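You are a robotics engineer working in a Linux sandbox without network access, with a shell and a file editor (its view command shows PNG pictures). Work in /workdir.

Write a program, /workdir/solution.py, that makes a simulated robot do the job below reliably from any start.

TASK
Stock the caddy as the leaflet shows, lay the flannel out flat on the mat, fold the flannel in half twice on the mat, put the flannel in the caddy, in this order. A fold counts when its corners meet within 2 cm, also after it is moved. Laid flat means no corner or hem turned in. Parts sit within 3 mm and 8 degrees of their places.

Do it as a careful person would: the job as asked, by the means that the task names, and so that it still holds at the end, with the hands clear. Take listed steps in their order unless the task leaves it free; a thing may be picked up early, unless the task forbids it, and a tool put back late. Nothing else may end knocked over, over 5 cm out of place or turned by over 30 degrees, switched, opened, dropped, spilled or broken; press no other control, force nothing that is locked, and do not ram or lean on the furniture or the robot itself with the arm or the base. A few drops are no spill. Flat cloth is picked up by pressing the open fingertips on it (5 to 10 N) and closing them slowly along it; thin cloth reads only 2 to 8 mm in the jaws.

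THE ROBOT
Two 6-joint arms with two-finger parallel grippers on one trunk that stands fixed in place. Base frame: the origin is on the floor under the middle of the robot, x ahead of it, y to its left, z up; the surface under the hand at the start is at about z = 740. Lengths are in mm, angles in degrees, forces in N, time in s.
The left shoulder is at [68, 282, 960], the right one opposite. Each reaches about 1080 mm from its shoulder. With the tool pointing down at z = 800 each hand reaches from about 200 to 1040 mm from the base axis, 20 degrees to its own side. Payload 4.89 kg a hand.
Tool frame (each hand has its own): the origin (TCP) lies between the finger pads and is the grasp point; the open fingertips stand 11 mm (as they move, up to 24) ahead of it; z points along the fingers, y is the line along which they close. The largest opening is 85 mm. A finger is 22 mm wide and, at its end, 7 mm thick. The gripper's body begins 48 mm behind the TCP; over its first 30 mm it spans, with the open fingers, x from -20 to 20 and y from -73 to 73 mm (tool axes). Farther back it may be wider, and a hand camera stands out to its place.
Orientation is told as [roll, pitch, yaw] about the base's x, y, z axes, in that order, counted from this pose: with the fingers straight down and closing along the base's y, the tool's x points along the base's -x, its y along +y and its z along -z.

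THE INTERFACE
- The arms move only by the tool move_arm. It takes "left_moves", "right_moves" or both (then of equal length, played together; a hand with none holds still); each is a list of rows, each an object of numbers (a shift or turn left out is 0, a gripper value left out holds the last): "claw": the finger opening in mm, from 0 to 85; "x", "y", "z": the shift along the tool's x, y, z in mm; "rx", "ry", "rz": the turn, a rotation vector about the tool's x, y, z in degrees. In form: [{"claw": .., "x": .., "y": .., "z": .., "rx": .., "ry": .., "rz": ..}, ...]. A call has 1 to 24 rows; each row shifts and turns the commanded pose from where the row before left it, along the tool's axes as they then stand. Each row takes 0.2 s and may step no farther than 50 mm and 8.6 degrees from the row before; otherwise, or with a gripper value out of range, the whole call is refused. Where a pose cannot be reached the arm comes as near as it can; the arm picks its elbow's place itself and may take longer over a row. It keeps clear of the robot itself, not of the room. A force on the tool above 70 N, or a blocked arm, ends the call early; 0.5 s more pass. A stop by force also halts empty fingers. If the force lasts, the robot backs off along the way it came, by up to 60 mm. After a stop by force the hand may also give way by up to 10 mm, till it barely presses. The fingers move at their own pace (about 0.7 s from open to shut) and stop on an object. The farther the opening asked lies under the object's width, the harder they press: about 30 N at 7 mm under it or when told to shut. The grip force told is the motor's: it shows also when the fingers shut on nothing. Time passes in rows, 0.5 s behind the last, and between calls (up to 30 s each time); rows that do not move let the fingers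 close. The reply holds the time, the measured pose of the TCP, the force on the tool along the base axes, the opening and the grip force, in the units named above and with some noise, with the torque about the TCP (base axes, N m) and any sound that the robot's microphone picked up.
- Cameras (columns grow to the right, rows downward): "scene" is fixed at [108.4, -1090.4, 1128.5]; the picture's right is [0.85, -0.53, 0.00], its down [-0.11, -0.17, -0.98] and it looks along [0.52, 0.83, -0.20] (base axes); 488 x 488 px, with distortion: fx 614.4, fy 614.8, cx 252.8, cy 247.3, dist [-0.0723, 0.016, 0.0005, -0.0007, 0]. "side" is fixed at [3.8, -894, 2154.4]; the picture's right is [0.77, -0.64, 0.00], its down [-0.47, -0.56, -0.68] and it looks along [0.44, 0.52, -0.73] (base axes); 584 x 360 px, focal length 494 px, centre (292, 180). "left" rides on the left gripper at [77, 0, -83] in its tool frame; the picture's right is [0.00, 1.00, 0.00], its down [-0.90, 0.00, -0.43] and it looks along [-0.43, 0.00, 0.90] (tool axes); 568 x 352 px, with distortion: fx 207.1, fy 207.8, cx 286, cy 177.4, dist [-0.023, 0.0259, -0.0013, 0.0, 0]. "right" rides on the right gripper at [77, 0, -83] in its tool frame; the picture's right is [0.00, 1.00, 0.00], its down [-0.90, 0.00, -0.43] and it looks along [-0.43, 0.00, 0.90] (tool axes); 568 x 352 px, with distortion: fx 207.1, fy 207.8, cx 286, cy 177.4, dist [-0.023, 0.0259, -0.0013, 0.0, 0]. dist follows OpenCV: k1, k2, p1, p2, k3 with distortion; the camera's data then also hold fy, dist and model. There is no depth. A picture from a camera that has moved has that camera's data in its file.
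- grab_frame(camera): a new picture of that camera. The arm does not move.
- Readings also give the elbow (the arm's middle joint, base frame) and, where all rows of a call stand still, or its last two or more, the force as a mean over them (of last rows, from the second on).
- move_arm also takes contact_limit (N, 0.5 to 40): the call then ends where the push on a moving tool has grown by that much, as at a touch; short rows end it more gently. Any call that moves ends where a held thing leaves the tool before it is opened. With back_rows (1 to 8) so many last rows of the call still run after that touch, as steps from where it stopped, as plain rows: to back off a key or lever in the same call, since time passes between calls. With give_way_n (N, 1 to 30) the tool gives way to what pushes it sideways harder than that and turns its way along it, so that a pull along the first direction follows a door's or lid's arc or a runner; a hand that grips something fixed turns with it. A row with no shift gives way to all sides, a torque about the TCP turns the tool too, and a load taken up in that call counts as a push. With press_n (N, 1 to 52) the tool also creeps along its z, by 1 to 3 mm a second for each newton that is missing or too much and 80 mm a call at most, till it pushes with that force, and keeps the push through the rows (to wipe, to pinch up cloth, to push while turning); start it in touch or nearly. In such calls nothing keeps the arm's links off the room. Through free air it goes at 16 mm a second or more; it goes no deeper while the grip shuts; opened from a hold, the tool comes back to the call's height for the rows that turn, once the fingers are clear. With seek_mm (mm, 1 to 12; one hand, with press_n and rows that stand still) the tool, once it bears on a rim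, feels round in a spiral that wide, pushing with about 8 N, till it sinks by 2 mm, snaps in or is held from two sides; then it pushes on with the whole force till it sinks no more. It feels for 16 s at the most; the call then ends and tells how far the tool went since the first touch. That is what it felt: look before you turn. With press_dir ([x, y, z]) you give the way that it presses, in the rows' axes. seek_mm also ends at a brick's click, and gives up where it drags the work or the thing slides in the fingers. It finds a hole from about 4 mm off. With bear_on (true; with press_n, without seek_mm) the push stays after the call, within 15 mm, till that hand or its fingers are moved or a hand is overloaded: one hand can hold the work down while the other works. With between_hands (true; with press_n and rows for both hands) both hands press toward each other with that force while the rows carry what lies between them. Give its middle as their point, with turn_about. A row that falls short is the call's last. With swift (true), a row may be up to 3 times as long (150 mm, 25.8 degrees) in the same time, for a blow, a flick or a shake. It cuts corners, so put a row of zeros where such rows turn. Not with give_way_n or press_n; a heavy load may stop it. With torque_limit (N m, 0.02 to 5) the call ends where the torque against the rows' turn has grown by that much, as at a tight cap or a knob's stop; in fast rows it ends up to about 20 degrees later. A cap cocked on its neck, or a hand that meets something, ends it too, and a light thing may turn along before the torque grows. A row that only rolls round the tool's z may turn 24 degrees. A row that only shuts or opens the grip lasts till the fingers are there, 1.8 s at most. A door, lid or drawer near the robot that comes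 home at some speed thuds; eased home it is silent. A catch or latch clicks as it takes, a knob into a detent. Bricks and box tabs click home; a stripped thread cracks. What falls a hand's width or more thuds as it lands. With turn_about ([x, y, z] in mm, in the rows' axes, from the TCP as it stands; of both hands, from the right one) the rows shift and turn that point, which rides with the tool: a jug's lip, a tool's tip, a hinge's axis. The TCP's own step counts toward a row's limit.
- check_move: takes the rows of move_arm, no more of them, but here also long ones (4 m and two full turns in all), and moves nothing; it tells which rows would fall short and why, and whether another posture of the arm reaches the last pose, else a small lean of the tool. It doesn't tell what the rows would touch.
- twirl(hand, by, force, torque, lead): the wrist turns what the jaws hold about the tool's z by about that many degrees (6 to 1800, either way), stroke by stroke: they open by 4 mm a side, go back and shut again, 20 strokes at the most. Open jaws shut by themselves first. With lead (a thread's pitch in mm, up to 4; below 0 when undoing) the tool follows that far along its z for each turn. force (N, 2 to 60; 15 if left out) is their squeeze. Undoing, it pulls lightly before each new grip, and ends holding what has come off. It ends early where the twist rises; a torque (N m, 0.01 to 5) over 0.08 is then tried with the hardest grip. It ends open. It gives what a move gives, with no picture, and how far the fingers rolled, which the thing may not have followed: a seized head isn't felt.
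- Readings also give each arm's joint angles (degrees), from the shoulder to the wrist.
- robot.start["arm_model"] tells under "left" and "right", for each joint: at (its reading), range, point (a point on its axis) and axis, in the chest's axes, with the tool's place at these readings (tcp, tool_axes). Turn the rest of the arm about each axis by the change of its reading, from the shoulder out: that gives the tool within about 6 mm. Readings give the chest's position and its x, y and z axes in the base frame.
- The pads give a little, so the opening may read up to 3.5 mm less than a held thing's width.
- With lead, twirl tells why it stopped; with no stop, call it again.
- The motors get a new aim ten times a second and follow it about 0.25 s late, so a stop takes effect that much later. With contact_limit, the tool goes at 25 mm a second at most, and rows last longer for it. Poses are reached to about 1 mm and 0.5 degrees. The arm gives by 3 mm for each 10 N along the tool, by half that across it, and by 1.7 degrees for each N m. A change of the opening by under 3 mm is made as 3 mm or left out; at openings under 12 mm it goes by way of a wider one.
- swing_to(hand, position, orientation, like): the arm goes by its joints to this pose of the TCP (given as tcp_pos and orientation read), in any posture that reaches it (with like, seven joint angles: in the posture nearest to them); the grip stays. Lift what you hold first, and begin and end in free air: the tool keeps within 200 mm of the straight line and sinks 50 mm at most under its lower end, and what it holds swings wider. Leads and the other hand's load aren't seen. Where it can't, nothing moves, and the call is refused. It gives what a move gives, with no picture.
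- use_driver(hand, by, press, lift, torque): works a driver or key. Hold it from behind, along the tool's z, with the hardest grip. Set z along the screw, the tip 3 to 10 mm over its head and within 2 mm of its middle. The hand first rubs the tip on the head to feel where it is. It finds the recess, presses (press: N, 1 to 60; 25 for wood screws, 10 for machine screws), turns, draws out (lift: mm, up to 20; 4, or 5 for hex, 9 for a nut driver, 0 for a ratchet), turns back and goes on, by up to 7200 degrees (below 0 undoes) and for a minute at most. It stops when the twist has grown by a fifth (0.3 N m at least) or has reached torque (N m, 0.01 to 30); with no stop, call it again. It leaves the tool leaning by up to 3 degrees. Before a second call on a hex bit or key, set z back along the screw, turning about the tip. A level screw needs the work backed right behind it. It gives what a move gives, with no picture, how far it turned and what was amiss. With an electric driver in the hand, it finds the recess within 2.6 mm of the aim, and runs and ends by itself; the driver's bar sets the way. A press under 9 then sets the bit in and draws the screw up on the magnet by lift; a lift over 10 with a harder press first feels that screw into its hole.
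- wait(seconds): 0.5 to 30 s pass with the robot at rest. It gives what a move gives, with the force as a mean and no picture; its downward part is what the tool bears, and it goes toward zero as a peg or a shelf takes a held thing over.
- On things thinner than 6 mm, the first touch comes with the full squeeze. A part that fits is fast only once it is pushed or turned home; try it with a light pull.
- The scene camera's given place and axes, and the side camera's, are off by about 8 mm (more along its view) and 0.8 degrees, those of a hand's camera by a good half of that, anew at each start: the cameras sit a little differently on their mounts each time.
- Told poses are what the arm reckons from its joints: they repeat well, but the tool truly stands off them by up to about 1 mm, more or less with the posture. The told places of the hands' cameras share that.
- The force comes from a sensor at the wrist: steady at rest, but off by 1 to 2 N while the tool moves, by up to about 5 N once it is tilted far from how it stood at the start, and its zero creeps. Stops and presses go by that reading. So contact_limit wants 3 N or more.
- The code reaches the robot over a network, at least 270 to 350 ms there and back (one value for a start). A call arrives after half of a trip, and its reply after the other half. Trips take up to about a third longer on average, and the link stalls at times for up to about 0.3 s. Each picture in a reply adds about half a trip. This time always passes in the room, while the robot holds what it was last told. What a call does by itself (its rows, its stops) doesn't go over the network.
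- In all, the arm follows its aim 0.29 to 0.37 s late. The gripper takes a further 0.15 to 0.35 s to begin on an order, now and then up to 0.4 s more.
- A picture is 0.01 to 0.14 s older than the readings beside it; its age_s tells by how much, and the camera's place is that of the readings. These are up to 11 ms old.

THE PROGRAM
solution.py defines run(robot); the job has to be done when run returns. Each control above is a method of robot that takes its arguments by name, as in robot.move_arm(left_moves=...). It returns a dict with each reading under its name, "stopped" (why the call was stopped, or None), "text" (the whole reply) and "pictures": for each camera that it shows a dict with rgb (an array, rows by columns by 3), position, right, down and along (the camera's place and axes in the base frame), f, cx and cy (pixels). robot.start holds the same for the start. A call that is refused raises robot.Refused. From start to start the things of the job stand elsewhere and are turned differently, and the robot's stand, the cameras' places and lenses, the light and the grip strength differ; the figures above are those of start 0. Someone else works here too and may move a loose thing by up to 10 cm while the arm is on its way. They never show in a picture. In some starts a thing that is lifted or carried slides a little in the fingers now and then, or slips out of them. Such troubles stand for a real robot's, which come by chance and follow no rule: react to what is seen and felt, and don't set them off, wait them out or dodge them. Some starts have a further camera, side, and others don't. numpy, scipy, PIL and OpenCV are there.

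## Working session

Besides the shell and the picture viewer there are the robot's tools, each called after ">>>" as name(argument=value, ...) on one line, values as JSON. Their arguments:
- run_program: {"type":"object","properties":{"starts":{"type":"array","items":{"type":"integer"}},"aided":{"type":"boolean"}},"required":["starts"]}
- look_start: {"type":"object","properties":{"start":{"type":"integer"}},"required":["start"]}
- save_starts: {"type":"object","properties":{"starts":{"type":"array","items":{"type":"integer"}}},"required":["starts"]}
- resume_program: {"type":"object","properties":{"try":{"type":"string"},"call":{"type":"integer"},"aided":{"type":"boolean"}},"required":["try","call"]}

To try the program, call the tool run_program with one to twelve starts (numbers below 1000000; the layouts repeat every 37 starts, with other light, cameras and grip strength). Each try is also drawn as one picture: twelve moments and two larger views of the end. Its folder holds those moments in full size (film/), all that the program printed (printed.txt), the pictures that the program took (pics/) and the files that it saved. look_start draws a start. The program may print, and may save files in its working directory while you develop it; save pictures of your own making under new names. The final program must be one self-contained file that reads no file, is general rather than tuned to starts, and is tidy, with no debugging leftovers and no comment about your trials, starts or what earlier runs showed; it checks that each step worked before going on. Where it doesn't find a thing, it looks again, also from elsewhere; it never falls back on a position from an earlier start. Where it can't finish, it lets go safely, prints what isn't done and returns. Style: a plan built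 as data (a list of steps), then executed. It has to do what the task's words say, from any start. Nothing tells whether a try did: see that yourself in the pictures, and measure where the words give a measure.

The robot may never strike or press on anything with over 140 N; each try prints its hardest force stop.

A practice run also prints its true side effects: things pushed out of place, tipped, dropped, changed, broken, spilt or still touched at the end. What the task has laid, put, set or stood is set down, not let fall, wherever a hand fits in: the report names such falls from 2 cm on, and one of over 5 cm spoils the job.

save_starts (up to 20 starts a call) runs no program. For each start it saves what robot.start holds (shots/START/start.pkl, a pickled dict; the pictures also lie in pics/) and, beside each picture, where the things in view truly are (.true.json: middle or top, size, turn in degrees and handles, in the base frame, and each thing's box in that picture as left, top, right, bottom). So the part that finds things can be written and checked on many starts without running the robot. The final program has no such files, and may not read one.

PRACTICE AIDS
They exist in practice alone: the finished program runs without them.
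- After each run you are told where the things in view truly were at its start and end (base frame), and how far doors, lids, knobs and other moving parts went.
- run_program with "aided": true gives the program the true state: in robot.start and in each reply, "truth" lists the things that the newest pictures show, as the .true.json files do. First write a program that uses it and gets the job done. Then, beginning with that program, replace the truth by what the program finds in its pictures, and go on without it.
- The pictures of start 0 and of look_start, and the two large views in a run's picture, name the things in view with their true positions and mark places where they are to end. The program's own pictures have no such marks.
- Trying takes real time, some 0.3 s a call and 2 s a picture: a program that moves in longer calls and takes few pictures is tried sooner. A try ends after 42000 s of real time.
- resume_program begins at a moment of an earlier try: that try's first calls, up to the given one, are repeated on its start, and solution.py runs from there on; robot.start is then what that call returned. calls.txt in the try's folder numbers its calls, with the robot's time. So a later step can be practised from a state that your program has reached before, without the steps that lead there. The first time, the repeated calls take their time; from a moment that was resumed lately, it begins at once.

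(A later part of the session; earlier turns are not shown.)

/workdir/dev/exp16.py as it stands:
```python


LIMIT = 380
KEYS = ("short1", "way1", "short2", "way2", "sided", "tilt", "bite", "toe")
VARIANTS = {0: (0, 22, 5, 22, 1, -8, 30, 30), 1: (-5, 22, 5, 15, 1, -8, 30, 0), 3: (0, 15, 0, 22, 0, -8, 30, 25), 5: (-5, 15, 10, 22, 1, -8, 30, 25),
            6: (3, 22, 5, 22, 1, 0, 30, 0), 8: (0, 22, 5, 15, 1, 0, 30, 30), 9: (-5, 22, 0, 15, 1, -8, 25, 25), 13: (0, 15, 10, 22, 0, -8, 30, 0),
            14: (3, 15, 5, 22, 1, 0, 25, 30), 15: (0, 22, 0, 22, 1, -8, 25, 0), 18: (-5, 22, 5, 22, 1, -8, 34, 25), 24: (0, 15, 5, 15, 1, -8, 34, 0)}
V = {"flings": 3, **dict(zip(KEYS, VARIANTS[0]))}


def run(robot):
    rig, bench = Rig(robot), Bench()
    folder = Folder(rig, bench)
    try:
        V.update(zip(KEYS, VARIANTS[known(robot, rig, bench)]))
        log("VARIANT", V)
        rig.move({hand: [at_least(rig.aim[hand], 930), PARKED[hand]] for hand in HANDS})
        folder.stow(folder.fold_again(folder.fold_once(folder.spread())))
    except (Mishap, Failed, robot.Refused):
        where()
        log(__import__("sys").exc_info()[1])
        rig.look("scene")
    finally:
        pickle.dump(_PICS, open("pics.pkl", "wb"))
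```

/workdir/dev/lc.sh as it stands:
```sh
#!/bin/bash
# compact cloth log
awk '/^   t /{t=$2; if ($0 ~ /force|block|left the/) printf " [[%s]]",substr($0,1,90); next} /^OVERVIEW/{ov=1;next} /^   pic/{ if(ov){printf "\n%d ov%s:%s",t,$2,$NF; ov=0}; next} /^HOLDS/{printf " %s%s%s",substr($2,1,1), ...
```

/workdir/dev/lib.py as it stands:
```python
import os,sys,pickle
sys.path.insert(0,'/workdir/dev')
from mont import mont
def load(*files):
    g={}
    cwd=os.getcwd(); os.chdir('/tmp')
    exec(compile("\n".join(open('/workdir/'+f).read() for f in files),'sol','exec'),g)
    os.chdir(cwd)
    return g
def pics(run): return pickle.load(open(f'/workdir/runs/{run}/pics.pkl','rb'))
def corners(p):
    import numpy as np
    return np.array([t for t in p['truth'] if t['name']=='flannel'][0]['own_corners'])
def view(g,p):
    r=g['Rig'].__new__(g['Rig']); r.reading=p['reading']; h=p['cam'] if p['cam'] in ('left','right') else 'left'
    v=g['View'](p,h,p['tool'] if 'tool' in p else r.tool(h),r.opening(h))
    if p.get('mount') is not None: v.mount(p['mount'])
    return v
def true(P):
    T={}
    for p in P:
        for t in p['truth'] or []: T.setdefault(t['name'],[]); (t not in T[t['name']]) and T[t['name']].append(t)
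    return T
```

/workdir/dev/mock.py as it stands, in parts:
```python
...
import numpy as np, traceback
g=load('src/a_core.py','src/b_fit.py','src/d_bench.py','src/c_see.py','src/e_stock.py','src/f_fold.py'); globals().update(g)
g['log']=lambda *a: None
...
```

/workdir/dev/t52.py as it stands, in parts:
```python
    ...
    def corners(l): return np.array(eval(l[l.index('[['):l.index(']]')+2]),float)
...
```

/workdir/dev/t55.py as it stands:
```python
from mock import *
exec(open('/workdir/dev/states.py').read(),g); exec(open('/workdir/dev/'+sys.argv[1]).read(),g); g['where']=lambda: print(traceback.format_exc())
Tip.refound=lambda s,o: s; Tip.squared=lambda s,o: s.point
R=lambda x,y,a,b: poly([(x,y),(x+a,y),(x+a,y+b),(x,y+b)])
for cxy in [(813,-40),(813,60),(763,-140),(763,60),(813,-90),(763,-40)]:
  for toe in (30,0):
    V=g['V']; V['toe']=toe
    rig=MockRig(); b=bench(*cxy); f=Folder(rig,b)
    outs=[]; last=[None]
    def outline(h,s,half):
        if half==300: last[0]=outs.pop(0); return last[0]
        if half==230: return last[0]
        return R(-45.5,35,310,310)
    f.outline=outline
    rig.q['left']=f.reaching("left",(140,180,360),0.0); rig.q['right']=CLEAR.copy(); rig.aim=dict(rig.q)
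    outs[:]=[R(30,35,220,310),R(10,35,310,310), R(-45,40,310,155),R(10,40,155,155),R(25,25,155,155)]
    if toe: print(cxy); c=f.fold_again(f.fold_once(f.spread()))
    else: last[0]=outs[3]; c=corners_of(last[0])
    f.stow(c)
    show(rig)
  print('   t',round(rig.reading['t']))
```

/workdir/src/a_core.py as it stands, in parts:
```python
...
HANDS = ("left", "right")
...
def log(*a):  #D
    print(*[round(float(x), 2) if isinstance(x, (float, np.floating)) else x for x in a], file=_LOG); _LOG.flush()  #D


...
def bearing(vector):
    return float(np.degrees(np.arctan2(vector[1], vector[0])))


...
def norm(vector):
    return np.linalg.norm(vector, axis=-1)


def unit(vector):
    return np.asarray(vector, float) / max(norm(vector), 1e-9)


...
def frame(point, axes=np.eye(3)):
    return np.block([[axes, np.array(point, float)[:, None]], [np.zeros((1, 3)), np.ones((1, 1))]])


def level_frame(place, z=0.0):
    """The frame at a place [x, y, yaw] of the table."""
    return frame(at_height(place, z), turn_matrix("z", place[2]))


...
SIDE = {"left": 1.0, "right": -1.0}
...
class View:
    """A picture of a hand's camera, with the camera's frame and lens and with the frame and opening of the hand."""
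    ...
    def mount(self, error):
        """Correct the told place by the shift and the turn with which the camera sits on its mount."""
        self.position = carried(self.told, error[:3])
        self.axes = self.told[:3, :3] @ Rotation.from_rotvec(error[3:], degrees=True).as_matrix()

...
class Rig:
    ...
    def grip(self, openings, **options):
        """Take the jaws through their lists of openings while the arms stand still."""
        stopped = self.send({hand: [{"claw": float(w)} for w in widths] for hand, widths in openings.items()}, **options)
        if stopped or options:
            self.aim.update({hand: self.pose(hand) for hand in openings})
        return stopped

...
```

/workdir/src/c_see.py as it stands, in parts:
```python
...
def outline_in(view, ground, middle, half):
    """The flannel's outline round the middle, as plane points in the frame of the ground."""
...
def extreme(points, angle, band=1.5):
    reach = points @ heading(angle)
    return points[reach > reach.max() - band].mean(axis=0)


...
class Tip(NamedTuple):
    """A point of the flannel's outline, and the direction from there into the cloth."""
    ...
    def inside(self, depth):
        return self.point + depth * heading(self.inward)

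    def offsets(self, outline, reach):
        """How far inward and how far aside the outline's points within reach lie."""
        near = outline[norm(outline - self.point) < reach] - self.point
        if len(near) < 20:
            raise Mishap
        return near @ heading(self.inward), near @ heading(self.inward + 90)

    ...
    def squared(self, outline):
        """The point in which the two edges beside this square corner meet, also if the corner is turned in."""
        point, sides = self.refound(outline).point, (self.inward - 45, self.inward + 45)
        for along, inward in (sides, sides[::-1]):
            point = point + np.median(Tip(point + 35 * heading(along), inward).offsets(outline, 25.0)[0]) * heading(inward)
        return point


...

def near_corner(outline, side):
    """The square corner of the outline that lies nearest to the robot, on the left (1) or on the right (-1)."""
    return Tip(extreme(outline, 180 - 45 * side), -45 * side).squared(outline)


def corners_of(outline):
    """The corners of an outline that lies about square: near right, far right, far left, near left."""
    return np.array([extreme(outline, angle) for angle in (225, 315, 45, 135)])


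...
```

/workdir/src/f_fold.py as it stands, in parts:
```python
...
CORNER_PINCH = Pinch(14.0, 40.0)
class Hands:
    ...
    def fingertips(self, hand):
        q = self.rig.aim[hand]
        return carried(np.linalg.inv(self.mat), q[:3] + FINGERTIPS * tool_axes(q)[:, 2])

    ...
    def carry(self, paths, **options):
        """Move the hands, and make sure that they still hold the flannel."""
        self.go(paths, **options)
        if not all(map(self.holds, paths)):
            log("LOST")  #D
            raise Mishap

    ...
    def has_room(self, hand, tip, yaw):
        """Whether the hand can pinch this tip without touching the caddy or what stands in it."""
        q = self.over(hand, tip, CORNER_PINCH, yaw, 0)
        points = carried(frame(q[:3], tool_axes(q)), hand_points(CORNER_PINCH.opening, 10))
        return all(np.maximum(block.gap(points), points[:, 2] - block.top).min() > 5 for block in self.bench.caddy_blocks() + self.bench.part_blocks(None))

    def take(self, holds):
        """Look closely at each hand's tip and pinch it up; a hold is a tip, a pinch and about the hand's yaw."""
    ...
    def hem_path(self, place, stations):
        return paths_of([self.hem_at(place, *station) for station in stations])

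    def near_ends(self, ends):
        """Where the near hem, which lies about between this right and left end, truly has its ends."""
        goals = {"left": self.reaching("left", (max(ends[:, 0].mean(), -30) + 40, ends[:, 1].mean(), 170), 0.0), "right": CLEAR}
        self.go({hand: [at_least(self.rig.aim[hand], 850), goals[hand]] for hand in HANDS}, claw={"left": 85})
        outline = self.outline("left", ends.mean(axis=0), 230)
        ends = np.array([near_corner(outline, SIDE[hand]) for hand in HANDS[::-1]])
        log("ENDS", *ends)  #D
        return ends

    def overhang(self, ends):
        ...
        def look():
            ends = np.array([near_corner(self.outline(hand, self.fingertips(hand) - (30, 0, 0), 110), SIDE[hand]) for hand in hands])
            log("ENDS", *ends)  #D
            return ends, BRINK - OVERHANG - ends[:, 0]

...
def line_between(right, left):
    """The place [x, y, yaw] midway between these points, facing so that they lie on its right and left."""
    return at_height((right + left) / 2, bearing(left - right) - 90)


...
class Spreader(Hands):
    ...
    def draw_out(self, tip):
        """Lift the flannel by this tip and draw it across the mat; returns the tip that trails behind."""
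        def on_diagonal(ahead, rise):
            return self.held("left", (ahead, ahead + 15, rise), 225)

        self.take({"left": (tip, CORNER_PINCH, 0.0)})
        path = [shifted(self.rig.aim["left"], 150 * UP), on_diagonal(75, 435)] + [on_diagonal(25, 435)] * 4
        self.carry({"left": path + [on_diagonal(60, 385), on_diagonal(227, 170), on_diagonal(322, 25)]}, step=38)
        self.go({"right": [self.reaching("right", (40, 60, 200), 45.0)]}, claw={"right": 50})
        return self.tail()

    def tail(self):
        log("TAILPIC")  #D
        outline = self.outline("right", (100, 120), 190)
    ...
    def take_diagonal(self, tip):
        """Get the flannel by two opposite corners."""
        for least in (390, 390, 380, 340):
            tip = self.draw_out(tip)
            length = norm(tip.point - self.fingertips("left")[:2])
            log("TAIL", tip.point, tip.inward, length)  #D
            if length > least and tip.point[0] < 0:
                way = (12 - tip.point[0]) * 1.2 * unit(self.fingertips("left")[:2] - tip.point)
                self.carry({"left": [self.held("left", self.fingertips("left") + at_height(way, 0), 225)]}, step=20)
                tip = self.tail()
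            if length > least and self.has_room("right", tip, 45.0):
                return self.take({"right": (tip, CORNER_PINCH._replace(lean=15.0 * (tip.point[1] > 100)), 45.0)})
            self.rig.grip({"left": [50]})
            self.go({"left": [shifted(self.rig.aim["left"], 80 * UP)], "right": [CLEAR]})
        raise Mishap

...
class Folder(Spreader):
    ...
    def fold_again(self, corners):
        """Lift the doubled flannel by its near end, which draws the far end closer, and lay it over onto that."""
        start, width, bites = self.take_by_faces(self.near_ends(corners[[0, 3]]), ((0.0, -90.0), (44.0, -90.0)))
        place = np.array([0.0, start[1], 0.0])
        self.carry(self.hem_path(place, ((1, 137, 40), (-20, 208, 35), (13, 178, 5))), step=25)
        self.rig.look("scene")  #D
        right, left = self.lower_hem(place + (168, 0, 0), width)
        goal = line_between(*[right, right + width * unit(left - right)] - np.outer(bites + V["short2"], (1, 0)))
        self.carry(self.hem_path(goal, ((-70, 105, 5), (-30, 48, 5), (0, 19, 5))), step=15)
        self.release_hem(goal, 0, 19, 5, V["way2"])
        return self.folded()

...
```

View /workdir/v/a.png

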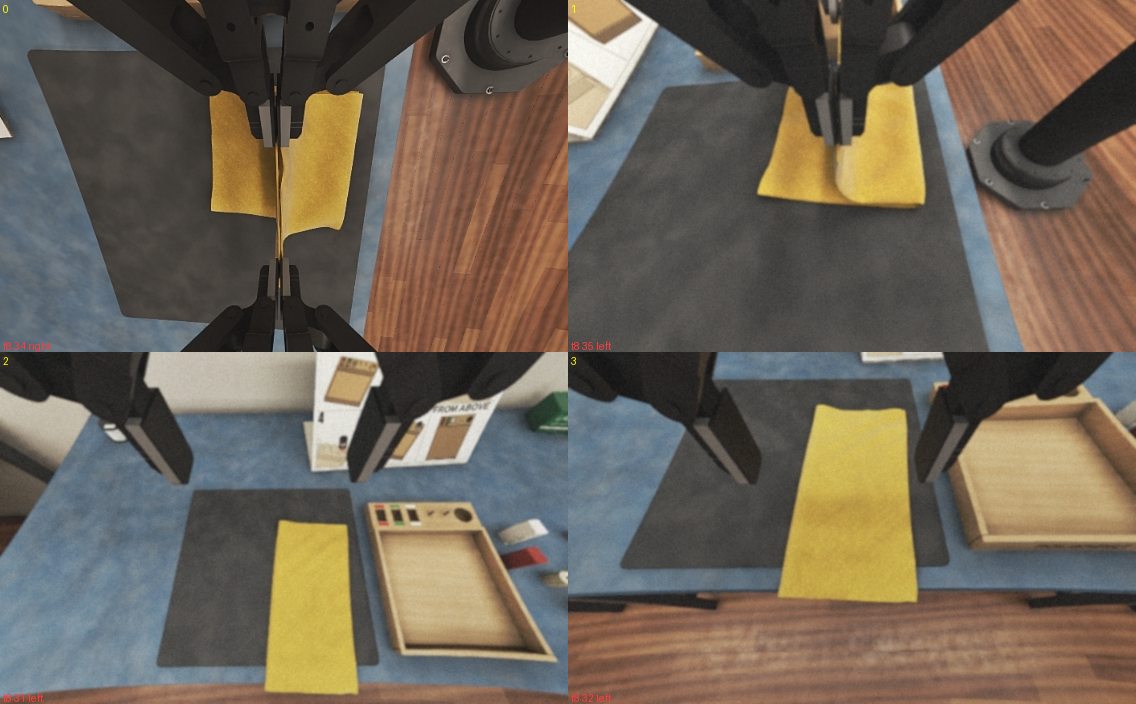

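```bash
cd /workdir; cat > dev/ed.py <<'EOF'
class Ed:
    def __init__(s,p): s.p='/workdir/'+p; s.s=open(s.p).read()
    def sub(s,a,b,cnt=1):
        assert a in s.s, a
        s.s=s.s.replace(a,b,cnt)
    def between(s,start,end,new):
        i=s.s.index(start); j=s.s.index(end,i)
        s.s=s.s[:i]+new+s.s[j:]
    def save(s): open(s.p,'w').write(s.s)
EOF
cd dev; python - <<'EOF'
from ed import Ed
e=Ed('src/f_fold.py')
e.between("            if length > least and tip.point[0] < 0:","            self.rig.grip({\"left\": [50]})",'''            if length > least and tip.point[0] > max(-35, tip.point[1] - 135) and self.has_room("right", tip, 45.0):
                return self.take({"right": (tip, CORNER_PINCH, 45.0)})
''')
e.sub('''        return self.tail()

    def tail(self):
''','')
e.sub("(ahead, ahead + 15, rise)","(ahead, ahead + 12, rise)")
e.sub("on_diagonal(75, 435)] + [on_diagonal(25, 435)] * 4","on_diagonal(80, 435)] + [on_diagonal(30, 435)] * 4")
e.sub("[on_diagonal(60, 385), on_diagonal(227, 170), on_diagonal(322, 25)]","[on_diagonal(65, 385), on_diagonal(232, 170), on_diagonal(327, 25)]")
e.sub("for least in (390, 390, 380, 340):","for least in (390, 390, 380, 380, 340):")
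e.between("        self.carry(self.hem_path(place, ((1, 137, 40)","        self.carry(self.hem_path(goal, ((-70, 105, 5)",'''        self.carry(self.hem_path(place, ((1, 137, 40), (-20, 208, 35), (13, 178, 5), (45, 150, 0))), step=25)
        self.rig.look("scene")  #D
        outline = self.outline("left", (168, start[1]), 130)
        left = Tip(np.array([168, start[1] + width / 2]), -135).squared(outline)
        middle = Tip(left - (0, 95), 180)
        along = unit(left - middle.inside(np.median(middle.offsets(outline, 25.0)[0])))
        right = left - norm(corners[2] - corners[1]) * along
        log("LOWER", right, left)  #D
        goal = line_between(*[right, right + width * along] - np.outer(bites + V["short2"], (1, 0)))
''')
e.sub("((-70, 105, 5), (-30, 48, 5), (0, 19, 5))","((-60, 98, 5), (-30, 48, 5), (0, 19, 5))")
e.save()
e=Ed('dev/t55.py'); e.sub("        return R(-45.5","        if half==130: return R(13,40,155,155)\n        return R(-45.5"); e.save()
EOF
python t55.py exp16.py | grep -v stow; cat > t58.py <<'EOF'
# far end on the real picture
from mock import *
import pickle
P=pickle.load(open('/workdir/runs/041_start8/pics.pkl','rb'))
d=P[35]; v=View(d,'left',d['tool'],1.6); v.mount(d['mount']); mat=level_frame([832.27,404.19,0.08],742)@frame((-188,-198,0))
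o=outline_in(v,mat,(168,120),130); left=Tip(np.array([168,198.]),-135).squared(o); print(left)
for k in (60,75,95):
    m=Tip(left-(0,k),180); a=unit(left-m.inside(np.median(m.offsets(o,25.)[0]))); print(k,left-161*a, 'true',np.array([822,235])-[644.3,206.2])
EOF
python t58.py
```

```text
(813, -40)
   t 31
(813, 60)
   t 31
(763, -140)
   t 31
(763, 60)
   t 31
(813, -90)
   t 31
(763, -40)
   t 31
[191. 187.]
60 [177.6  26.6] true [177.7  28.8]
75 [178.2  26.5] true [177.7  28.8]
95 [179.2  26.4] true [177.7  28.8]
```

```bash
cd /workdir/dev; python - <<'EOF'
from ed import Ed
e=Ed('src/c_see.py')
e.between("def near_corner(","def corners_of(",'''def corner_toward(outline, angle):
    """The square corner of the outline that points along this bearing."""
    return Tip(extreme(outline, angle), angle + 180).squared(outline)


''')
e.save()
e=Ed('src/f_fold.py')
e.sub("np.array([near_corner(outline, SIDE[hand]) for hand in HANDS[::-1]])","np.array([corner_toward(outline, angle) for angle in (225, 135)])")
e.sub("near_corner(self.outline(hand, self.fingertips(hand) - (30, 0, 0), 110), SIDE[hand])","corner_toward(self.outline(hand, self.fingertips(hand) - (30, 0, 0), 110), 180 - 45 * SIDE[hand])")
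e.sub("Tip(np.array([168, start[1] + width / 2]), -135).squared(outline)","corner_toward(outline, 45)")
e.sub("Tip(left - (0, 95), 180)","Tip(left - (0, 85), 180)")
e.save()
EOF
python t55.py exp16.py | grep -v "stow"| tr '\n' ' '; cd ..; dev/build.sh src/a_core.py src/b_fit.py src/d_bench.py src/c_see.py src/e_stock.py src/f_fold.py dev/states.py dev/exp16.py
```

```text
(813, -40)    t 31 (813, 60)    t 31 (763, -140)    t 31 (763, 60)    t 31 (813, -90)    t 31 (763, -40)    t 31 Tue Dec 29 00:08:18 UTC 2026
```

>>> run_program(starts=[0,1,3,5,6,8,9,13,14,15,18,24], aided=true)

```text
start 0: the program ran to its end; ended at 474 s after 214 calls; force stops 0; side effects: pk flannel is still touched; picture: runs/042_start0/film.png
truly, at the start (base frame, mm): red compound stick middle [948.0, -148.0, 771.0], turned -65.0 degrees; green compound stick middle [664.0, -268.0, 771.0], turned -72.0 degrees; white compound stick middle [961.0, -320.0, 771.0], turned -30.0 degrees; felt drum middle [656.0, -342.0, 754.0], turned 177.0 degrees; felt drum middle [773.0, -389.0, 754.0], turned -153.0 degrees; polish pot middle [752.0, -249.0, 764.0], turned 49.0 degrees; flannel middle [728.0, 316.0, 763.0], its own corners [[791.0, 393.0, 751.0], [718.0, 330.0, 743.0], [642.0, 215.0, 743.0], [773.0, 291.0, 744.0]], 18% lying open; mat top [783.0, 305.0, 742.0], turned -90.0 degrees; caddy top [731.0, -40.0, 746.0], turned -90.0 degrees; polishing caddy middle [763.0, -40.0, 764.0], turned -90.0 degrees
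truly, at the end (base frame, mm): red compound stick middle [948.0, -148.0, 771.0], turned -65.0 degrees; green compound stick middle [664.0, -268.0, 771.0], turned -72.0 degrees; white compound stick middle [961.0, -320.0, 771.0], turned -30.0 degrees; felt drum middle [656.0, -342.0, 754.0], turned 177.0 degrees; felt drum middle [773.0, -389.0, 754.0], turned -153.0 degrees; polish pot middle [752.0, -249.0, 764.0], turned 49.0 degrees; flannel middle [719.0, 261.0, 764.0], its own corners [[861.0, 242.0, 757.0], [881.0, 277.0, 760.0], [582.0, 223.0, 741.0], [569.0, 224.0, 801.0]], 39% lying open; mat top [783.0, 305.0, 742.0], turned -90.0 degrees; caddy top [731.0, -40.0, 746.0], turned -90.0 degrees; polishing caddy middle [763.0, -40.0, 764.0], turned -90.0 degrees; caddy leaflet middle [1114.0, -112.0, 873.0], turned -93.0 degrees

start 1: the program ran to its end; ended at 389 s after 163 calls; force stops 0; side effects: none; picture: runs/042_start1/film.png
truly, at the start (base frame, mm): red compound stick middle [997.0, -211.0, 771.0], turned 40.0 degrees; green compound stick middle [843.0, -218.0, 771.0], turned 55.0 degrees; white compound stick middle [751.0, -326.0, 771.0], turned 105.0 degrees; felt drum middle [999.0, -302.0, 754.0], turned 20.0 degrees; felt drum middle [736.0, -191.0, 754.0], turned 3.0 degrees; polish pot middle [859.0, -400.0, 764.0], turned 156.0 degrees; flannel middle [847.0, 331.0, 765.0], its own corners [[851.0, 435.0, 763.0], [825.0, 343.0, 743.0], [818.0, 210.0, 743.0], [904.0, 341.0, 743.0]], 18% lying open; mat top [833.0, 305.0, 742.0], turned -90.0 degrees; caddy top [781.0, -40.0, 746.0], turned -90.0 degrees
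truly, at the end (base frame, mm): red compound stick middle [997.0, -211.0, 771.0], turned 40.0 degrees; green compound stick middle [843.0, -218.0, 771.0], turned 55.0 degrees; white compound stick middle [751.0, -326.0, 771.0], turned 105.0 degrees; felt drum middle [999.0, -302.0, 754.0], turned 20.0 degrees; felt drum middle [736.0, -191.0, 754.0], turned 3.0 degrees; polish pot middle [859.0, -400.0, 764.0], turned 156.0 degrees; flannel middle [732.0, 293.0, 745.0], its own corners [[612.0, 143.0, 726.0], [599.0, 450.0, 725.0], [817.0, 436.0, 743.0], [810.0, 139.0, 775.0]], 69% lying open; mat top [833.0, 305.0, 742.0], turned -90.0 degrees; caddy top [781.0, -40.0, 746.0], turned -90.0 degrees; polishing caddy middle [813.0, -40.0, 764.0], turned -90.0 degrees

start 3: the program ran to its end; ended at 463 s after 249 calls; force stops 0; side effects: none; picture: runs/042_start3/film.png
truly, at the start (base frame, mm): red compound stick middle [770.0, -435.0, 771.0], turned 160.0 degrees; green compound stick middle [851.0, -343.0, 771.0], turned 53.0 degrees; white compound stick middle [952.0, -244.0, 771.0], turned 60.0 degrees; felt drum middle [963.0, -360.0, 754.0], turned 2.0 degrees; felt drum middle [755.0, -335.0, 754.0], turned 123.0 degrees; polish pot middle [648.0, -392.0, 764.0], turned 54.0 degrees; flannel middle [764.0, 173.0, 764.0], its own corners [[806.0, 266.0, 753.0], [748.0, 191.0, 743.0], [727.0, 62.0, 743.0], [804.0, 160.0, 743.0]], 18% lying open; mat top [783.0, 205.0, 742.0], turned -90.0 degrees; caddy top [731.0, -140.0, 746.0], turned -90.0 degrees; polishing caddy middle [763.0, -140.0, 764.0], turned -90.0 degrees
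truly, at the end (base frame, mm): red compound stick middle [770.0, -435.0, 771.0], turned 160.0 degrees; green compound stick middle [851.0, -343.0, 771.0], turned 53.0 degrees; white compound stick middle [952.0, -244.0, 771.0], turned 60.0 degrees; felt drum middle [963.0, -360.0, 754.0], turned 2.0 degrees; felt drum middle [755.0, -335.0, 754.0], turned 123.0 degrees; polish pot middle [648.0, -392.0, 764.0], turned 54.0 degrees; flannel middle [601.0, 180.0, 698.0], its own corners [[562.0, 344.0, 584.0], [586.0, 55.0, 590.0], [707.0, 18.0, 750.0], [680.0, 279.0, 744.0]], 47% lying open; mat top [783.0, 205.0, 742.0], turned -90.0 degrees; caddy top [731.0, -140.0, 746.0], turned -90.0 degrees; polishing caddy middle [763.0, -140.0, 764.0], turned -90.0 degrees

start 5: the program ran to its end; ended at 503 s after 218 calls; force stops 0; side effects: none; picture: runs/042_start5/film.png
truly, at the start (base frame, mm): red compound stick middle [929.0, -338.0, 771.0], turned -156.0 degrees; green compound stick middle [868.0, -216.0, 771.0], turned -56.0 degrees; white compound stick middle [985.0, -230.0, 771.0], turned -13.0 degrees; felt drum middle [805.0, -299.0, 754.0], turned -82.0 degrees; felt drum middle [948.0, -98.0, 754.0], turned -110.0 degrees; polish pot middle [752.0, -233.0, 764.0], turned -27.0 degrees; flannel middle [751.0, 295.0, 764.0], its own corners [[819.0, 372.0, 752.0], [745.0, 318.0, 743.0], [708.0, 209.0, 743.0], [783.0, 252.0, 743.0]], 16% lying open; caddy top [731.0, -40.0, 746.0], turned -90.0 degrees; polishing caddy middle [763.0, -40.0, 764.0], turned -90.0 degrees
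truly, at the end (base frame, mm): red compound stick middle [929.0, -338.0, 771.0], turned -156.0 degrees; green compound stick middle [868.0, -216.0, 771.0], turned -56.0 degrees; white compound stick middle [985.0, -230.0, 771.0], turned -13.0 degrees; felt drum middle [805.0, -299.0, 754.0], turned -82.0 degrees; felt drum middle [948.0, -98.0, 754.0], turned -110.0 degrees; polish pot middle [752.0, -233.0, 764.0], turned -27.0 degrees; flannel middle [715.0, -37.0, 753.0], its own corners [[792.0, -113.0, 762.0], [794.0, -122.0, 757.0], [774.0, -111.0, 747.0], [690.0, 33.0, 765.0]], 26% lying open; mat top [783.0, 305.0, 742.0], turned -90.0 degrees; caddy top [731.0, -40.0, 746.0], turned -90.0 degrees; polishing caddy middle [763.0, -40.0, 764.0], turned -90.0 degrees; caddy leaflet middle [1135.0, -53.0, 873.0], turned -88.0 degrees

start 6: the program ran to its end; ended at 401 s after 186 calls; force stops 0; side effects: none; picture: runs/042_start6/film.png
truly, at the start (base frame, mm): red compound stick middle [867.0, -217.0, 771.0], turned -71.0 degrees; green compound stick middle [675.0, -168.0, 771.0], turned -54.0 degrees; white compound stick middle [928.0, -167.0, 771.0], turned 116.0 degrees; felt drum middle [931.0, -240.0, 754.0], turned 169.0 degrees; felt drum middle [990.0, -59.0, 754.0], turned 0.0 degrees; polish pot middle [747.0, -213.0, 764.0], turned 51.0 degrees; flannel middle [797.0, 307.0, 764.0], its own corners [[807.0, 415.0, 753.0], [780.0, 316.0, 743.0], [777.0, 184.0, 743.0], [844.0, 325.0, 744.0]], 18% lying open; mat top [783.0, 355.0, 742.0], turned -90.0 degrees; caddy top [731.0, 10.0, 746.0], turned -90.0 degrees
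truly, at the end (base frame, mm): red compound stick middle [867.0, -217.0, 771.0], turned -71.0 degrees; green compound stick middle [675.0, -168.0, 771.0], turned -54.0 degrees; white compound stick middle [928.0, -167.0, 771.0], turned 116.0 degrees; felt drum middle [931.0, -240.0, 754.0], turned 169.0 degrees; felt drum middle [990.0, -59.0, 754.0], turned 0.0 degrees; polish pot middle [747.0, -213.0, 764.0], turned 51.0 degrees; flannel middle [674.0, 357.0, 737.0], its own corners [[564.0, 502.0, 682.0], [571.0, 201.0, 692.0], [832.0, 204.0, 743.0], [816.0, 521.0, 752.0]], 86% lying open; mat top [783.0, 355.0, 742.0], turned -90.0 degrees; caddy top [731.0, 10.0, 746.0], turned -90.0 degrees; polishing caddy middle [763.0, 10.0, 764.0], turned -90.0 degrees

start 8: the program ran to its end; ended at 412 s after 205 calls; force stops 0; side effects: none; picture: runs/042_start8/film.png
truly, at the start (base frame, mm): red compound stick middle [827.0, -92.0, 771.0], turned -80.0 degrees; green compound stick middle [737.0, -181.0, 771.0], turned -111.0 degrees; white compound stick middle [885.0, -123.0, 771.0], turned 94.0 degrees; felt drum middle [794.0, -160.0, 754.0], turned 139.0 degrees; felt drum middle [881.0, -254.0, 754.0], turned 50.0 degrees; polish pot middle [786.0, -233.0, 764.0], turned -90.0 degrees; flannel middle [879.0, 391.0, 764.0], its own corners [[884.0, 495.0, 754.0], [864.0, 398.0, 743.0], [881.0, 261.0, 743.0], [936.0, 411.0, 743.0]], 18% lying open; mat top [833.0, 405.0, 742.0], turned -90.0 degrees; caddy top [781.0, 60.0, 746.0], turned -90.0 degrees; polishing caddy middle [813.0, 60.0, 764.0], turned -90.0 degrees
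truly, at the end (base frame, mm): red compound stick middle [827.0, -92.0, 771.0], turned -80.0 degrees; green compound stick middle [737.0, -181.0, 771.0], turned -111.0 degrees; white compound stick middle [885.0, -123.0, 771.0], turned 94.0 degrees; felt drum middle [794.0, -160.0, 754.0], turned 139.0 degrees; felt drum middle [881.0, -254.0, 754.0], turned 50.0 degrees; polish pot middle [786.0, -233.0, 764.0], turned -90.0 degrees; flannel middle [676.0, 376.0, 732.0], its own corners [[616.0, 225.0, 650.0], [614.0, 530.0, 655.0], [696.0, 532.0, 751.0], [700.0, 233.0, 746.0]], 48% lying open; mat top [833.0, 405.0, 742.0], turned -90.0 degrees; caddy top [781.0, 60.0, 746.0], turned -90.0 degrees; polishing caddy middle [813.0, 60.0, 764.0], turned -90.0 degrees

start 9: the program ran to its end; ended at 282 s after 115 calls; force stops 0; side effects: pk flannel is still touched; picture: runs/042_start9/film.png
truly, at the start (base frame, mm): red compound stick middle [921.0, -438.0, 771.0], turned -146.0 degrees; green compound stick middle [688.0, -306.0, 771.0], turned 128.0 degrees; white compound stick middle [955.0, -204.0, 771.0], turned 38.0 degrees; felt drum middle [917.0, -354.0, 754.0], turned 142.0 degrees; felt drum middle [679.0, -389.0, 754.0], turned 121.0 degrees; polish pot middle [836.0, -314.0, 764.0], turned 171.0 degrees; flannel middle [820.0, 276.0, 765.0], its own corners [[840.0, 364.0, 758.0], [801.0, 284.0, 743.0], [810.0, 167.0, 743.0], [872.0, 275.0, 750.0]], 16% lying open; mat top [783.0, 205.0, 742.0], turned -90.0 degrees; caddy top [731.0, -140.0, 746.0], turned -90.0 degrees
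truly, at the end (base frame, mm): red compound stick middle [921.0, -438.0, 771.0], turned -146.0 degrees; green compound stick middle [688.0, -306.0, 771.0], turned 128.0 degrees; white compound stick middle [955.0, -204.0, 771.0], turned 38.0 degrees; felt drum middle [917.0, -354.0, 754.0], turned 142.0 degrees; felt drum middle [679.0, -389.0, 754.0], turned 121.0 degrees; polish pot middle [836.0, -314.0, 764.0], turned 171.0 degrees; flannel middle [691.0, 239.0, 799.0], its own corners [[817.0, 370.0, 748.0], [781.0, 66.0, 749.0], [564.0, 234.0, 718.0], [633.0, 357.0, 973.0]], 63% lying open; mat top [783.0, 205.0, 742.0], turned -90.0 degrees; caddy top [731.0, -140.0, 746.0], turned -90.0 degrees; polishing caddy middle [763.0, -140.0, 764.0], turned -90.0 degrees

start 13: the program ran to its end; ended at 395 s after 158 calls; force stops 0; side effects: none; picture: runs/042_start13/film.png
truly, at the start (base frame, mm): red compound stick middle [728.0, -344.0, 771.0], turned 120.0 degrees; green compound stick middle [821.0, -240.0, 771.0], turned -169.0 degrees; white compound stick middle [813.0, -306.0, 771.0], turned -45.0 degrees; felt drum middle [750.0, -292.0, 754.0], turned -152.0 degrees; felt drum middle [724.0, -241.0, 754.0], turned 147.0 degrees; polish pot middle [895.0, -310.0, 764.0], turned 167.0 degrees; flannel middle [843.0, 294.0, 766.0], its own corners [[904.0, 370.0, 755.0], [834.0, 307.0, 743.0], [782.0, 199.0, 743.0], [887.0, 265.0, 743.0]], 17% lying open; mat top [833.0, 255.0, 742.0], turned -90.0 degrees; caddy top [781.0, -90.0, 746.0], turned -90.0 degrees; polishing caddy middle [813.0, -90.0, 764.0], turned -90.0 degrees
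truly, at the end (base frame, mm): red compound stick middle [728.0, -344.0, 771.0], turned 120.0 degrees; green compound stick middle [821.0, -240.0, 771.0], turned -169.0 degrees; white compound stick middle [813.0, -306.0, 771.0], turned -45.0 degrees; felt drum middle [750.0, -292.0, 754.0], turned -152.0 degrees; felt drum middle [724.0, -241.0, 754.0], turned 147.0 degrees; polish pot middle [895.0, -310.0, 764.0], turned 167.0 degrees; flannel middle [791.0, 170.0, 757.0], its own corners [[720.0, 130.0, 746.0], [728.0, 76.0, 755.0], [783.0, 170.0, 743.0], [841.0, 238.0, 743.0]], 33% lying open; mat top [833.0, 255.0, 742.0], turned -90.0 degrees; caddy top [781.0, -90.0, 746.0], turned -90.0 degrees; polishing caddy middle [813.0, -90.0, 764.0], turned -90.0 degrees

start 14: the program ran to its end; ended at 435 s after 143 calls; force stops 0; side effects: none; picture: runs/042_start14/film.png
truly, at the start (base frame, mm): red compound stick middle [765.0, -190.0, 771.0], turned 119.0 degrees; green compound stick middle [936.0, -215.0, 771.0], turned 173.0 degrees; white compound stick middle [850.0, -142.0, 771.0], turned -179.0 degrees; felt drum middle [709.0, -111.0, 754.0], turned -52.0 degrees; felt drum middle [964.0, 49.0, 754.0], turned -66.0 degrees; polish pot middle [636.0, -166.0, 764.0], turned -57.0 degrees; flannel middle [760.0, 459.0, 763.0], its own corners [[814.0, 535.0, 763.0], [750.0, 480.0, 743.0], [666.0, 360.0, 743.0], [806.0, 437.0, 743.0]], 19% lying open; mat top [783.0, 405.0, 742.0], turned -90.0 degrees; caddy top [731.0, 60.0, 746.0], turned -90.0 degrees; polishing caddy middle [763.0, 60.0, 764.0], turned -90.0 degrees
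truly, at the end (base frame, mm): red compound stick middle [765.0, -190.0, 771.0], turned 119.0 degrees; green compound stick middle [936.0, -215.0, 771.0], turned 173.0 degrees; white compound stick middle [850.0, -142.0, 771.0], turned -179.0 degrees; felt drum middle [709.0, -111.0, 754.0], turned -52.0 degrees; felt drum middle [964.0, 49.0, 754.0], turned -66.0 degrees; polish pot middle [636.0, -166.0, 764.0], turned -57.0 degrees; flannel middle [830.0, 444.0, 755.0], its own corners [[768.0, 324.0, 746.0], [726.0, 296.0, 745.0], [882.0, 482.0, 746.0], [908.0, 524.0, 750.0]], 40% lying open; mat top [783.0, 405.0, 742.0], turned -90.0 degrees; caddy top [731.0, 60.0, 746.0], turned -90.0 degrees; polishing caddy middle [763.0, 60.0, 764.0], turned -90.0 degrees

start 15: the program ran to its end; ended at 437 s after 205 calls; force stops 0; side effects: none; picture: runs/042_start15/film.png
truly, at the start (base frame, mm): red compound stick middle [814.0, -165.0, 771.0], turned 153.0 degrees; green compound stick middle [1021.0, -131.0, 771.0], turned -4.0 degrees; white compound stick middle [1009.0, -59.0, 771.0], turned 36.0 degrees; felt drum middle [827.0, -92.0, 754.0], turned -61.0 degrees; felt drum middle [858.0, -247.0, 754.0], turned 47.0 degrees; polish pot middle [734.0, -122.0, 764.0], turned 22.0 degrees; flannel middle [831.0, 416.0, 765.0], its own corners [[840.0, 521.0, 755.0], [807.0, 426.0, 743.0], [813.0, 313.0, 743.0], [891.0, 420.0, 746.0]], 17% lying open; mat top [833.0, 405.0, 742.0], turned -90.0 degrees; caddy top [781.0, 60.0, 746.0], turned -90.0 degrees; polishing caddy middle [813.0, 60.0, 764.0], turned -90.0 degrees
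truly, at the end (base frame, mm): red compound stick middle [814.0, -165.0, 771.0], turned 153.0 degrees; green compound stick middle [1021.0, -131.0, 771.0], turned -4.0 degrees; white compound stick middle [1009.0, -59.0, 771.0], turned 36.0 degrees; felt drum middle [827.0, -92.0, 754.0], turned -61.0 degrees; felt drum middle [858.0, -247.0, 754.0], turned 47.0 degrees; polish pot middle [734.0, -122.0, 764.0], turned 22.0 degrees; flannel middle [666.0, 382.0, 728.0], its own corners [[614.0, 532.0, 645.0], [620.0, 236.0, 640.0], [692.0, 238.0, 772.0], [740.0, 521.0, 750.0]], 42% lying open; mat top [833.0, 405.0, 742.0], turned -90.0 degrees; caddy top [781.0, 60.0, 746.0], turned -90.0 degrees; polishing caddy middle [813.0, 60.0, 764.0], turned -90.0 degrees

start 18: the program ran to its end; ended at 413 s after 194 calls; force stops 0; side effects: none; picture: runs/042_start18/film.png
truly, at the start (base frame, mm): red compound stick middle [763.0, -241.0, 771.0], turned -103.0 degrees; green compound stick middle [708.0, -303.0, 771.0], turned 13.0 degrees; white compound stick middle [628.0, -296.0, 771.0], turned -71.0 degrees; felt drum middle [993.0, -384.0, 754.0], turned 86.0 degrees; felt drum middle [848.0, -303.0, 754.0], turned -101.0 degrees; polish pot middle [972.0, -188.0, 764.0], turned 96.0 degrees; flannel middle [813.0, 308.0, 763.0], its own corners [[884.0, 381.0, 751.0], [803.0, 327.0, 743.0], [726.0, 231.0, 743.0], [853.0, 276.0, 743.0]], 18% lying open; mat top [783.0, 255.0, 742.0], turned -90.0 degrees; caddy top [731.0, -90.0, 746.0], turned -90.0 degrees; polishing caddy middle [763.0, -90.0, 764.0], turned -90.0 degrees
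truly, at the end (base frame, mm): red compound stick middle [763.0, -241.0, 771.0], turned -103.0 degrees; green compound stick middle [708.0, -303.0, 771.0], turned 13.0 degrees; white compound stick middle [628.0, -296.0, 771.0], turned -71.0 degrees; felt drum middle [993.0, -384.0, 754.0], turned 86.0 degrees; felt drum middle [848.0, -303.0, 754.0], turned -101.0 degrees; polish pot middle [972.0, -188.0, 764.0], turned 96.0 degrees; flannel middle [677.0, 250.0, 738.0], its own corners [[829.0, 410.0, 749.0], [831.0, 98.0, 743.0], [568.0, 95.0, 690.0], [570.0, 403.0, 693.0]], 86% lying open; mat top [783.0, 255.0, 742.0], turned -90.0 degrees; caddy top [731.0, -90.0, 746.0], turned -90.0 degrees; polishing caddy middle [763.0, -90.0, 764.0], turned -90.0 degrees

start 24: the program ran to its end; ended at 405 s after 210 calls; force stops 0; side effects: none; picture: runs/042_start24/film.png
truly, at the start (base frame, mm): red compound stick middle [857.0, -243.0, 771.0], turned 178.0 degrees; green compound stick middle [985.0, -216.0, 771.0], turned -163.0 degrees; white compound stick middle [995.0, -71.0, 771.0], turned 4.0 degrees; felt drum middle [766.0, -332.0, 754.0], turned -168.0 degrees; felt drum middle [796.0, -154.0, 754.0], turned -103.0 degrees; polish pot middle [683.0, -181.0, 764.0], turned 125.0 degrees; flannel middle [881.0, 305.0, 766.0], its own corners [[908.0, 401.0, 755.0], [866.0, 321.0, 743.0], [844.0, 182.0, 743.0], [934.0, 304.0, 743.0]], 18% lying open; mat top [833.0, 355.0, 742.0], turned -90.0 degrees; caddy top [781.0, 10.0, 746.0], turned -90.0 degrees; polishing caddy middle [813.0, 10.0, 764.0], turned -90.0 degrees
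truly, at the end (base frame, mm): red compound stick middle [857.0, -243.0, 771.0], turned 178.0 degrees; green compound stick middle [985.0, -216.0, 771.0], turned -163.0 degrees; white compound stick middle [995.0, -71.0, 771.0], turned 4.0 degrees; felt drum middle [766.0, -332.0, 754.0], turned -168.0 degrees; felt drum middle [796.0, -154.0, 754.0], turned -103.0 degrees; polish pot middle [683.0, -181.0, 764.0], turned 125.0 degrees; flannel middle [667.0, 316.0, 724.0], its own corners [[628.0, 450.0, 615.0], [625.0, 152.0, 662.0], [637.0, 206.0, 745.0], [787.0, 449.0, 743.0]], 48% lying open; mat top [833.0, 355.0, 742.0], turned -90.0 degrees; caddy top [781.0, 10.0, 746.0], turned -90.0 degrees; polishing caddy middle [813.0, 10.0, 764.0], turned -90.0 degrees
```

```bash
cd /workdir; for r in runs/042_*; do echo "== $r"; dev/lc.sh $(basename $r) 300; done 2>&1 | sed 's/MISHAP spread:[0-9]* </M/g' | cut -c1-230
```

```text
== runs/042_start0

4 ov0:0.18 hem188/0.19 l0.0 l4.0 tail314 l3.2 tail366 l2.9 tail318 l4.0 tail401 r2.9 triangle426
200 ov11:0.4
210 ov12:0.49 l1.4 span236 edge267
257 ov14:0.7 hem289/0.74 f2.2/1.4 fling3
305 ov23:0.96 FLAT? 0.99 [319.7 317.8 301.3 302. ] 16.62 [12.9 8.1 16.6 14. ] hem295/0.99 f3.2 f2.9/1.4 fling17
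378 ov37:0.91 FLAT? 0.94 [308. 314. 270.4 314.2] 14.53 [ 4.1 5.9 14.5 2.3] hem307/0.94 f2.9/2.2 fling4
428 ov48:0.87 FLAT? 0.91 [294.1 316.6 265.8 310.2] 18.06 [ 3. 6.4 18.1 7.7] f2.2/8.6 MISHAP run:1760 < fold_once:1663 < lower_hem:1649 < squared:860 < refound:853 < offsets:848

== runs/042_start1

5 ov0:0.18 hem204/0.18 l3.1 tail286 l1.6 tail393 r2.5 triangle405
105 ov6:0.52
116 ov7:0.53 l1.9 span235 edge260
159 ov9:0.46 hem183/0.48 l2.5 tail335 l1.9 tail412 r1.9 triangle423
263 ov15:0.45
274 ov16:0.52 l3.1 span270 edge295
320 ov18:0.7 hem309/0.73 f0.0/1.9 f0.0/1.6 M fling:1589 < take_by_faces:1487
387 ov31:0.69 MISHAP run:1760 < spread:1615

== runs/042_start13

4 ov0:0.17 hem162/0.17 l2.8 tail416 r2.3 triangle429
73 ov4:0.49
84 ov5:0.58 l2.3 span274 edge278
125 ov7:0.55 hem230/0.56 r2.8 l2.3 edge223
178 ov10:0.54 hem303/0.57 l2.3 tail266 l3.2 tail391 r2.8 triangle402
282 ov16:0.45
293 ov17:0.58 l2.3 span269 edge273
333 ov19:0.65 hem297/0.68 f0.5/2.3 fling10 [[ t 376.0 w 29 n 10 {'swift': True} stopped in row 10 (left hand): the held thing left th]] SHORT stopped in row 10 (left hand): the held thing left the tool; the commanded pose is now t
393 ov28:0.33 MISHAP run:1760 < spread:1615

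== runs/042_start14

6 ov0:0.19 hem180/0.2 l1.9 [[ t 27.5 w 59 n 23 stopped in row 22 (left hand): the held thing left the tool; the comm]] SHORT stopped in row 22 (left hand): the held thing left the tool; the commanded pose is now the measured one M
42 ov2:0.18 hem180/0.18 l4.1 tail234 l3.0 tail285 l7.0 tail329 l3.7 tail334 l2.2 tail367 M open_up:1545 < take_diagonal:1540
233 ov13:0.41 hem55/0.42 l2.2 tail360 l3.3 tail386 l3.3 tail376 l3.3 tail316 l4.1 tail313 M open_up:1545 < take_diagonal:1540
433 ov24:0.4 MISHAP run:1760 < spread:1615

== runs/042_start15

5 ov0:0.17 hem183/0.19 l2.4 tail312 l2.4 tail430 r2.8 triangle429
114 ov6:0.45
125 ov7:0.55 l2.0 span275 edge279
165 ov9:0.69 hem303/0.72 f2.4 f2.4 M fling:1589 < take_by_faces:1487
233 ov22:0.65 hem300/0.66 f0.0 f0.8 M fling:1589 < take_by_faces:1487
301 ov37:0.58 hem308/0.58 f0.0 f0.0 M fling:1589 < take_by_faces:1487
369 ov52:0.49 hem307/0.49 f0.0 f0.0 M fling:1589 < take_by_faces:1487
435 ov67:0.42 MISHAP run:1760 < spread:1615

== runs/042_start18

4 ov0:0.18 hem165/0.2 l3.2 tail348 l2.8 tail419 r2.8 triangle424
107 ov6:0.49
118 ov7:0.58 l2.4 span275 edge279
157 ov9:0.67 hem276/0.71 r0.0 [[ t 181.7 w 8 n 1 stopped in row 1 (right hand): the held thing left the tool; the comma]] r0.0 r1.3 l3.2 edge259
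225 ov14:0.73 hem312/0.76 f9.2/8.8 fling21
276 ov23:0.98 FLAT? 1.04 [318.5 316.5 313.7 317.3] 23.77 [ 2.8 23.8 0.5 2.6] hem312/1.04 f0.4/2.4 f0.4/1.5 M fling:1589 < take_by_faces:1487
343 ov38:0.94 FLAT? 0.96 [293.1 317.2 294.2 312.1] 9.03 [2.4 9. 1.5 3.6] hem306/0.96 f0.0/0.4 f0.0/1.5 M fling:1589 < take_by_faces:1487
411 ov53:0.86 FLAT? 0.87 [266. 315.7 266. 316.2] 6.7 [1.2 6.7 2. 2.8] MISHAP run:1760 < spread:1615

== runs/042_start24

5 ov0:0.18 hem203/0.2 l3.2 tail360 l3.8 tail422 r2.6 triangle428
112 ov6:0.42
124 ov7:0.49 l3.2 span247 edge265
168 ov9:0.72 hem303/0.76 f0.0/2.6 f0.0/1.9 M fling:1589 < take_by_faces:1487
236 ov22:0.8 hem301/0.82 f0.0/0.6 f0.0 M fling:1589 < take_by_faces:1487
337 ov53:0.64 hem307/0.64 M fling:1589 < overhang:1459
403 ov78:0.48 MISHAP run:1760 < spread:1615

== runs/042_start3

4 ov0:0.18 hem181/0.19 l3.2 tail340 l2.4 tail417 r2.8 triangle427
104 ov6:0.47
115 ov7:0.55 l1.6 span242 edge252
151 ov9:0.63 hem298/0.65 f0.0/0.4 f0.0/1.6 M fling:1589 < take_by_faces:1487
234 ov32:0.6 hem304/0.6 f0.0/1.2 f0.0/1.6 M fling:1589 < take_by_faces:1487
301 ov47:0.58 hem309/0.58 f0.0/0.8 f0.0/0.4 M fling:1589 < take_by_faces:1487
367 ov62:0.57 hem307/0.56 f1.6/0.4 f0.8/0.4 M fling:1589 < take_by_faces:1487
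462 ov91:0.47 MISHAP run:1760 < spread:1615

== runs/042_start5

4 ov0:0.16 hem155/0.17 l3.3 tail292 l2.2 tail389 l1.5 [[ t 88.7 w 21 n 24 stopped in row 11 (left hand): the held thing left the tool; the comm]] SHORT stopped in row 11 (left hand): the held thing left the tool; the commanded pos
100 ov6:0.43 hem200/0.45 l3.0 tail364 l3.7 tail393 r3.0 triangle411
208 ov12:0.45
219 ov13:0.46 l3.0 span271 edge282
259 ov15:0.62 hem299/0.64 f1.9/1.9 fling10
308 ov24:1.0 FLAT? 1.03 [316.8 315.6 314.4 316.5] 16.78 [ 2.8 0.9 16.8 2.6] hem310/1.03 f1.5/2.2 fling14
358 ov33:0.99 FLAT? 1.03 [306.5 314.6 319.5 316.6] 5.0 [0.9 0.6 5. 3.8] f1.9/1.9
425 ov48:0.49 FOLDED [322.7 133.2 314.4 174.4] [[-50.0, 48.0], [273.0, 48.0], [279.0, 181.0], [-33.0, 222.0]] f3.0/1.9
456 ov54:0.26 FOLDED [148.6 182.9 156. 160.6] [[11.0, 56.0], [160.0, 48.0], [174.0, 230.0], [19.0, 217.0]] s9.2/3.0 STOWED

== runs/042_start6

5 ov0:0.18 hem206/0.19 l3.7 tail337 l2.8 tail430 r2.1 triangle426
111 ov6:0.5
123 ov7:0.58 l2.1 span275 edge279
164 ov9:0.71 hem306/0.74 f2.1/2.1 fling11
215 ov18:1.0 FLAT? 1.03 [315.8 318.4 313.7 314.6] 11.22 [11.2 4.6 0.7 2.1] hem310/1.03 f2.1/2.3 fling10
265 ov27:0.95 FLAT? 0.99 [301.2 317.1 302.3 312.7] 10.58 [ 1. 1.8 1.6 10.6] hem309/0.99 f0.0/1.6 f0.0/1.6 M fling:1589 < take_by_faces:1487
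332 ov40:0.91 FLAT? 0.93 [289.6 316.1 276.5 312.6] 3.6 [3.5 2.9 2.7 2.8] hem307/0.93 f0.0 f0.0 M fling:1589 < take_by_faces:1487
399 ov55:0.86 FLAT? 0.87 [265.5 316.6 262.8 314.8] 4.18 [3.4 2.3 3.5 4.2] MISHAP run:1760 < spread:1615

== runs/042_start8

5 ov0:0.18 hem213/0.2 l2.1 tail412 r2.1 triangle424
70 ov4:0.46
82 ov5:0.56 l2.8 span261 edge277
125 ov7:0.58 hem287/0.61 r2.8 l2.8 edge279
181 ov10:0.73 hem312/0.77 f0.0/2.1 f0.0/1.2 M fling:1589 < take_by_faces:1487
250 ov23:0.67 hem305/0.69 f0.0 f0.0 M fling:1589 < take_by_faces:1487
344 ov52:0.54 hem308/0.55 f0.0 f0.0 M fling:1589 < take_by_faces:1487
411 ov67:0.48 MISHAP run:1760 < spread:1615

== runs/042_start9

7 ov0:0.16 hem178/0.18 l2.9 tail312 l6.8 tail319 l2.9 tail410 r2.9 triangle422
152 ov8:0.46
163 ov9:0.54 l2.4 span273 edge291
206 ov11:0.7 hem306/0.71 f1.9/1.9 fling4
253 ov18:0.99 FLAT? 1.03 [313.3 316.7 317.5 312.9] 6.07 [6.1 4.8 1.3 2.7] f1.9/0.8 [[ t 280.9 w 14 n 16 stopped in row 8 (right hand): the held thing left the tool; the com]] SHORT stopped in row 8 (right hand): the held thing lef
```

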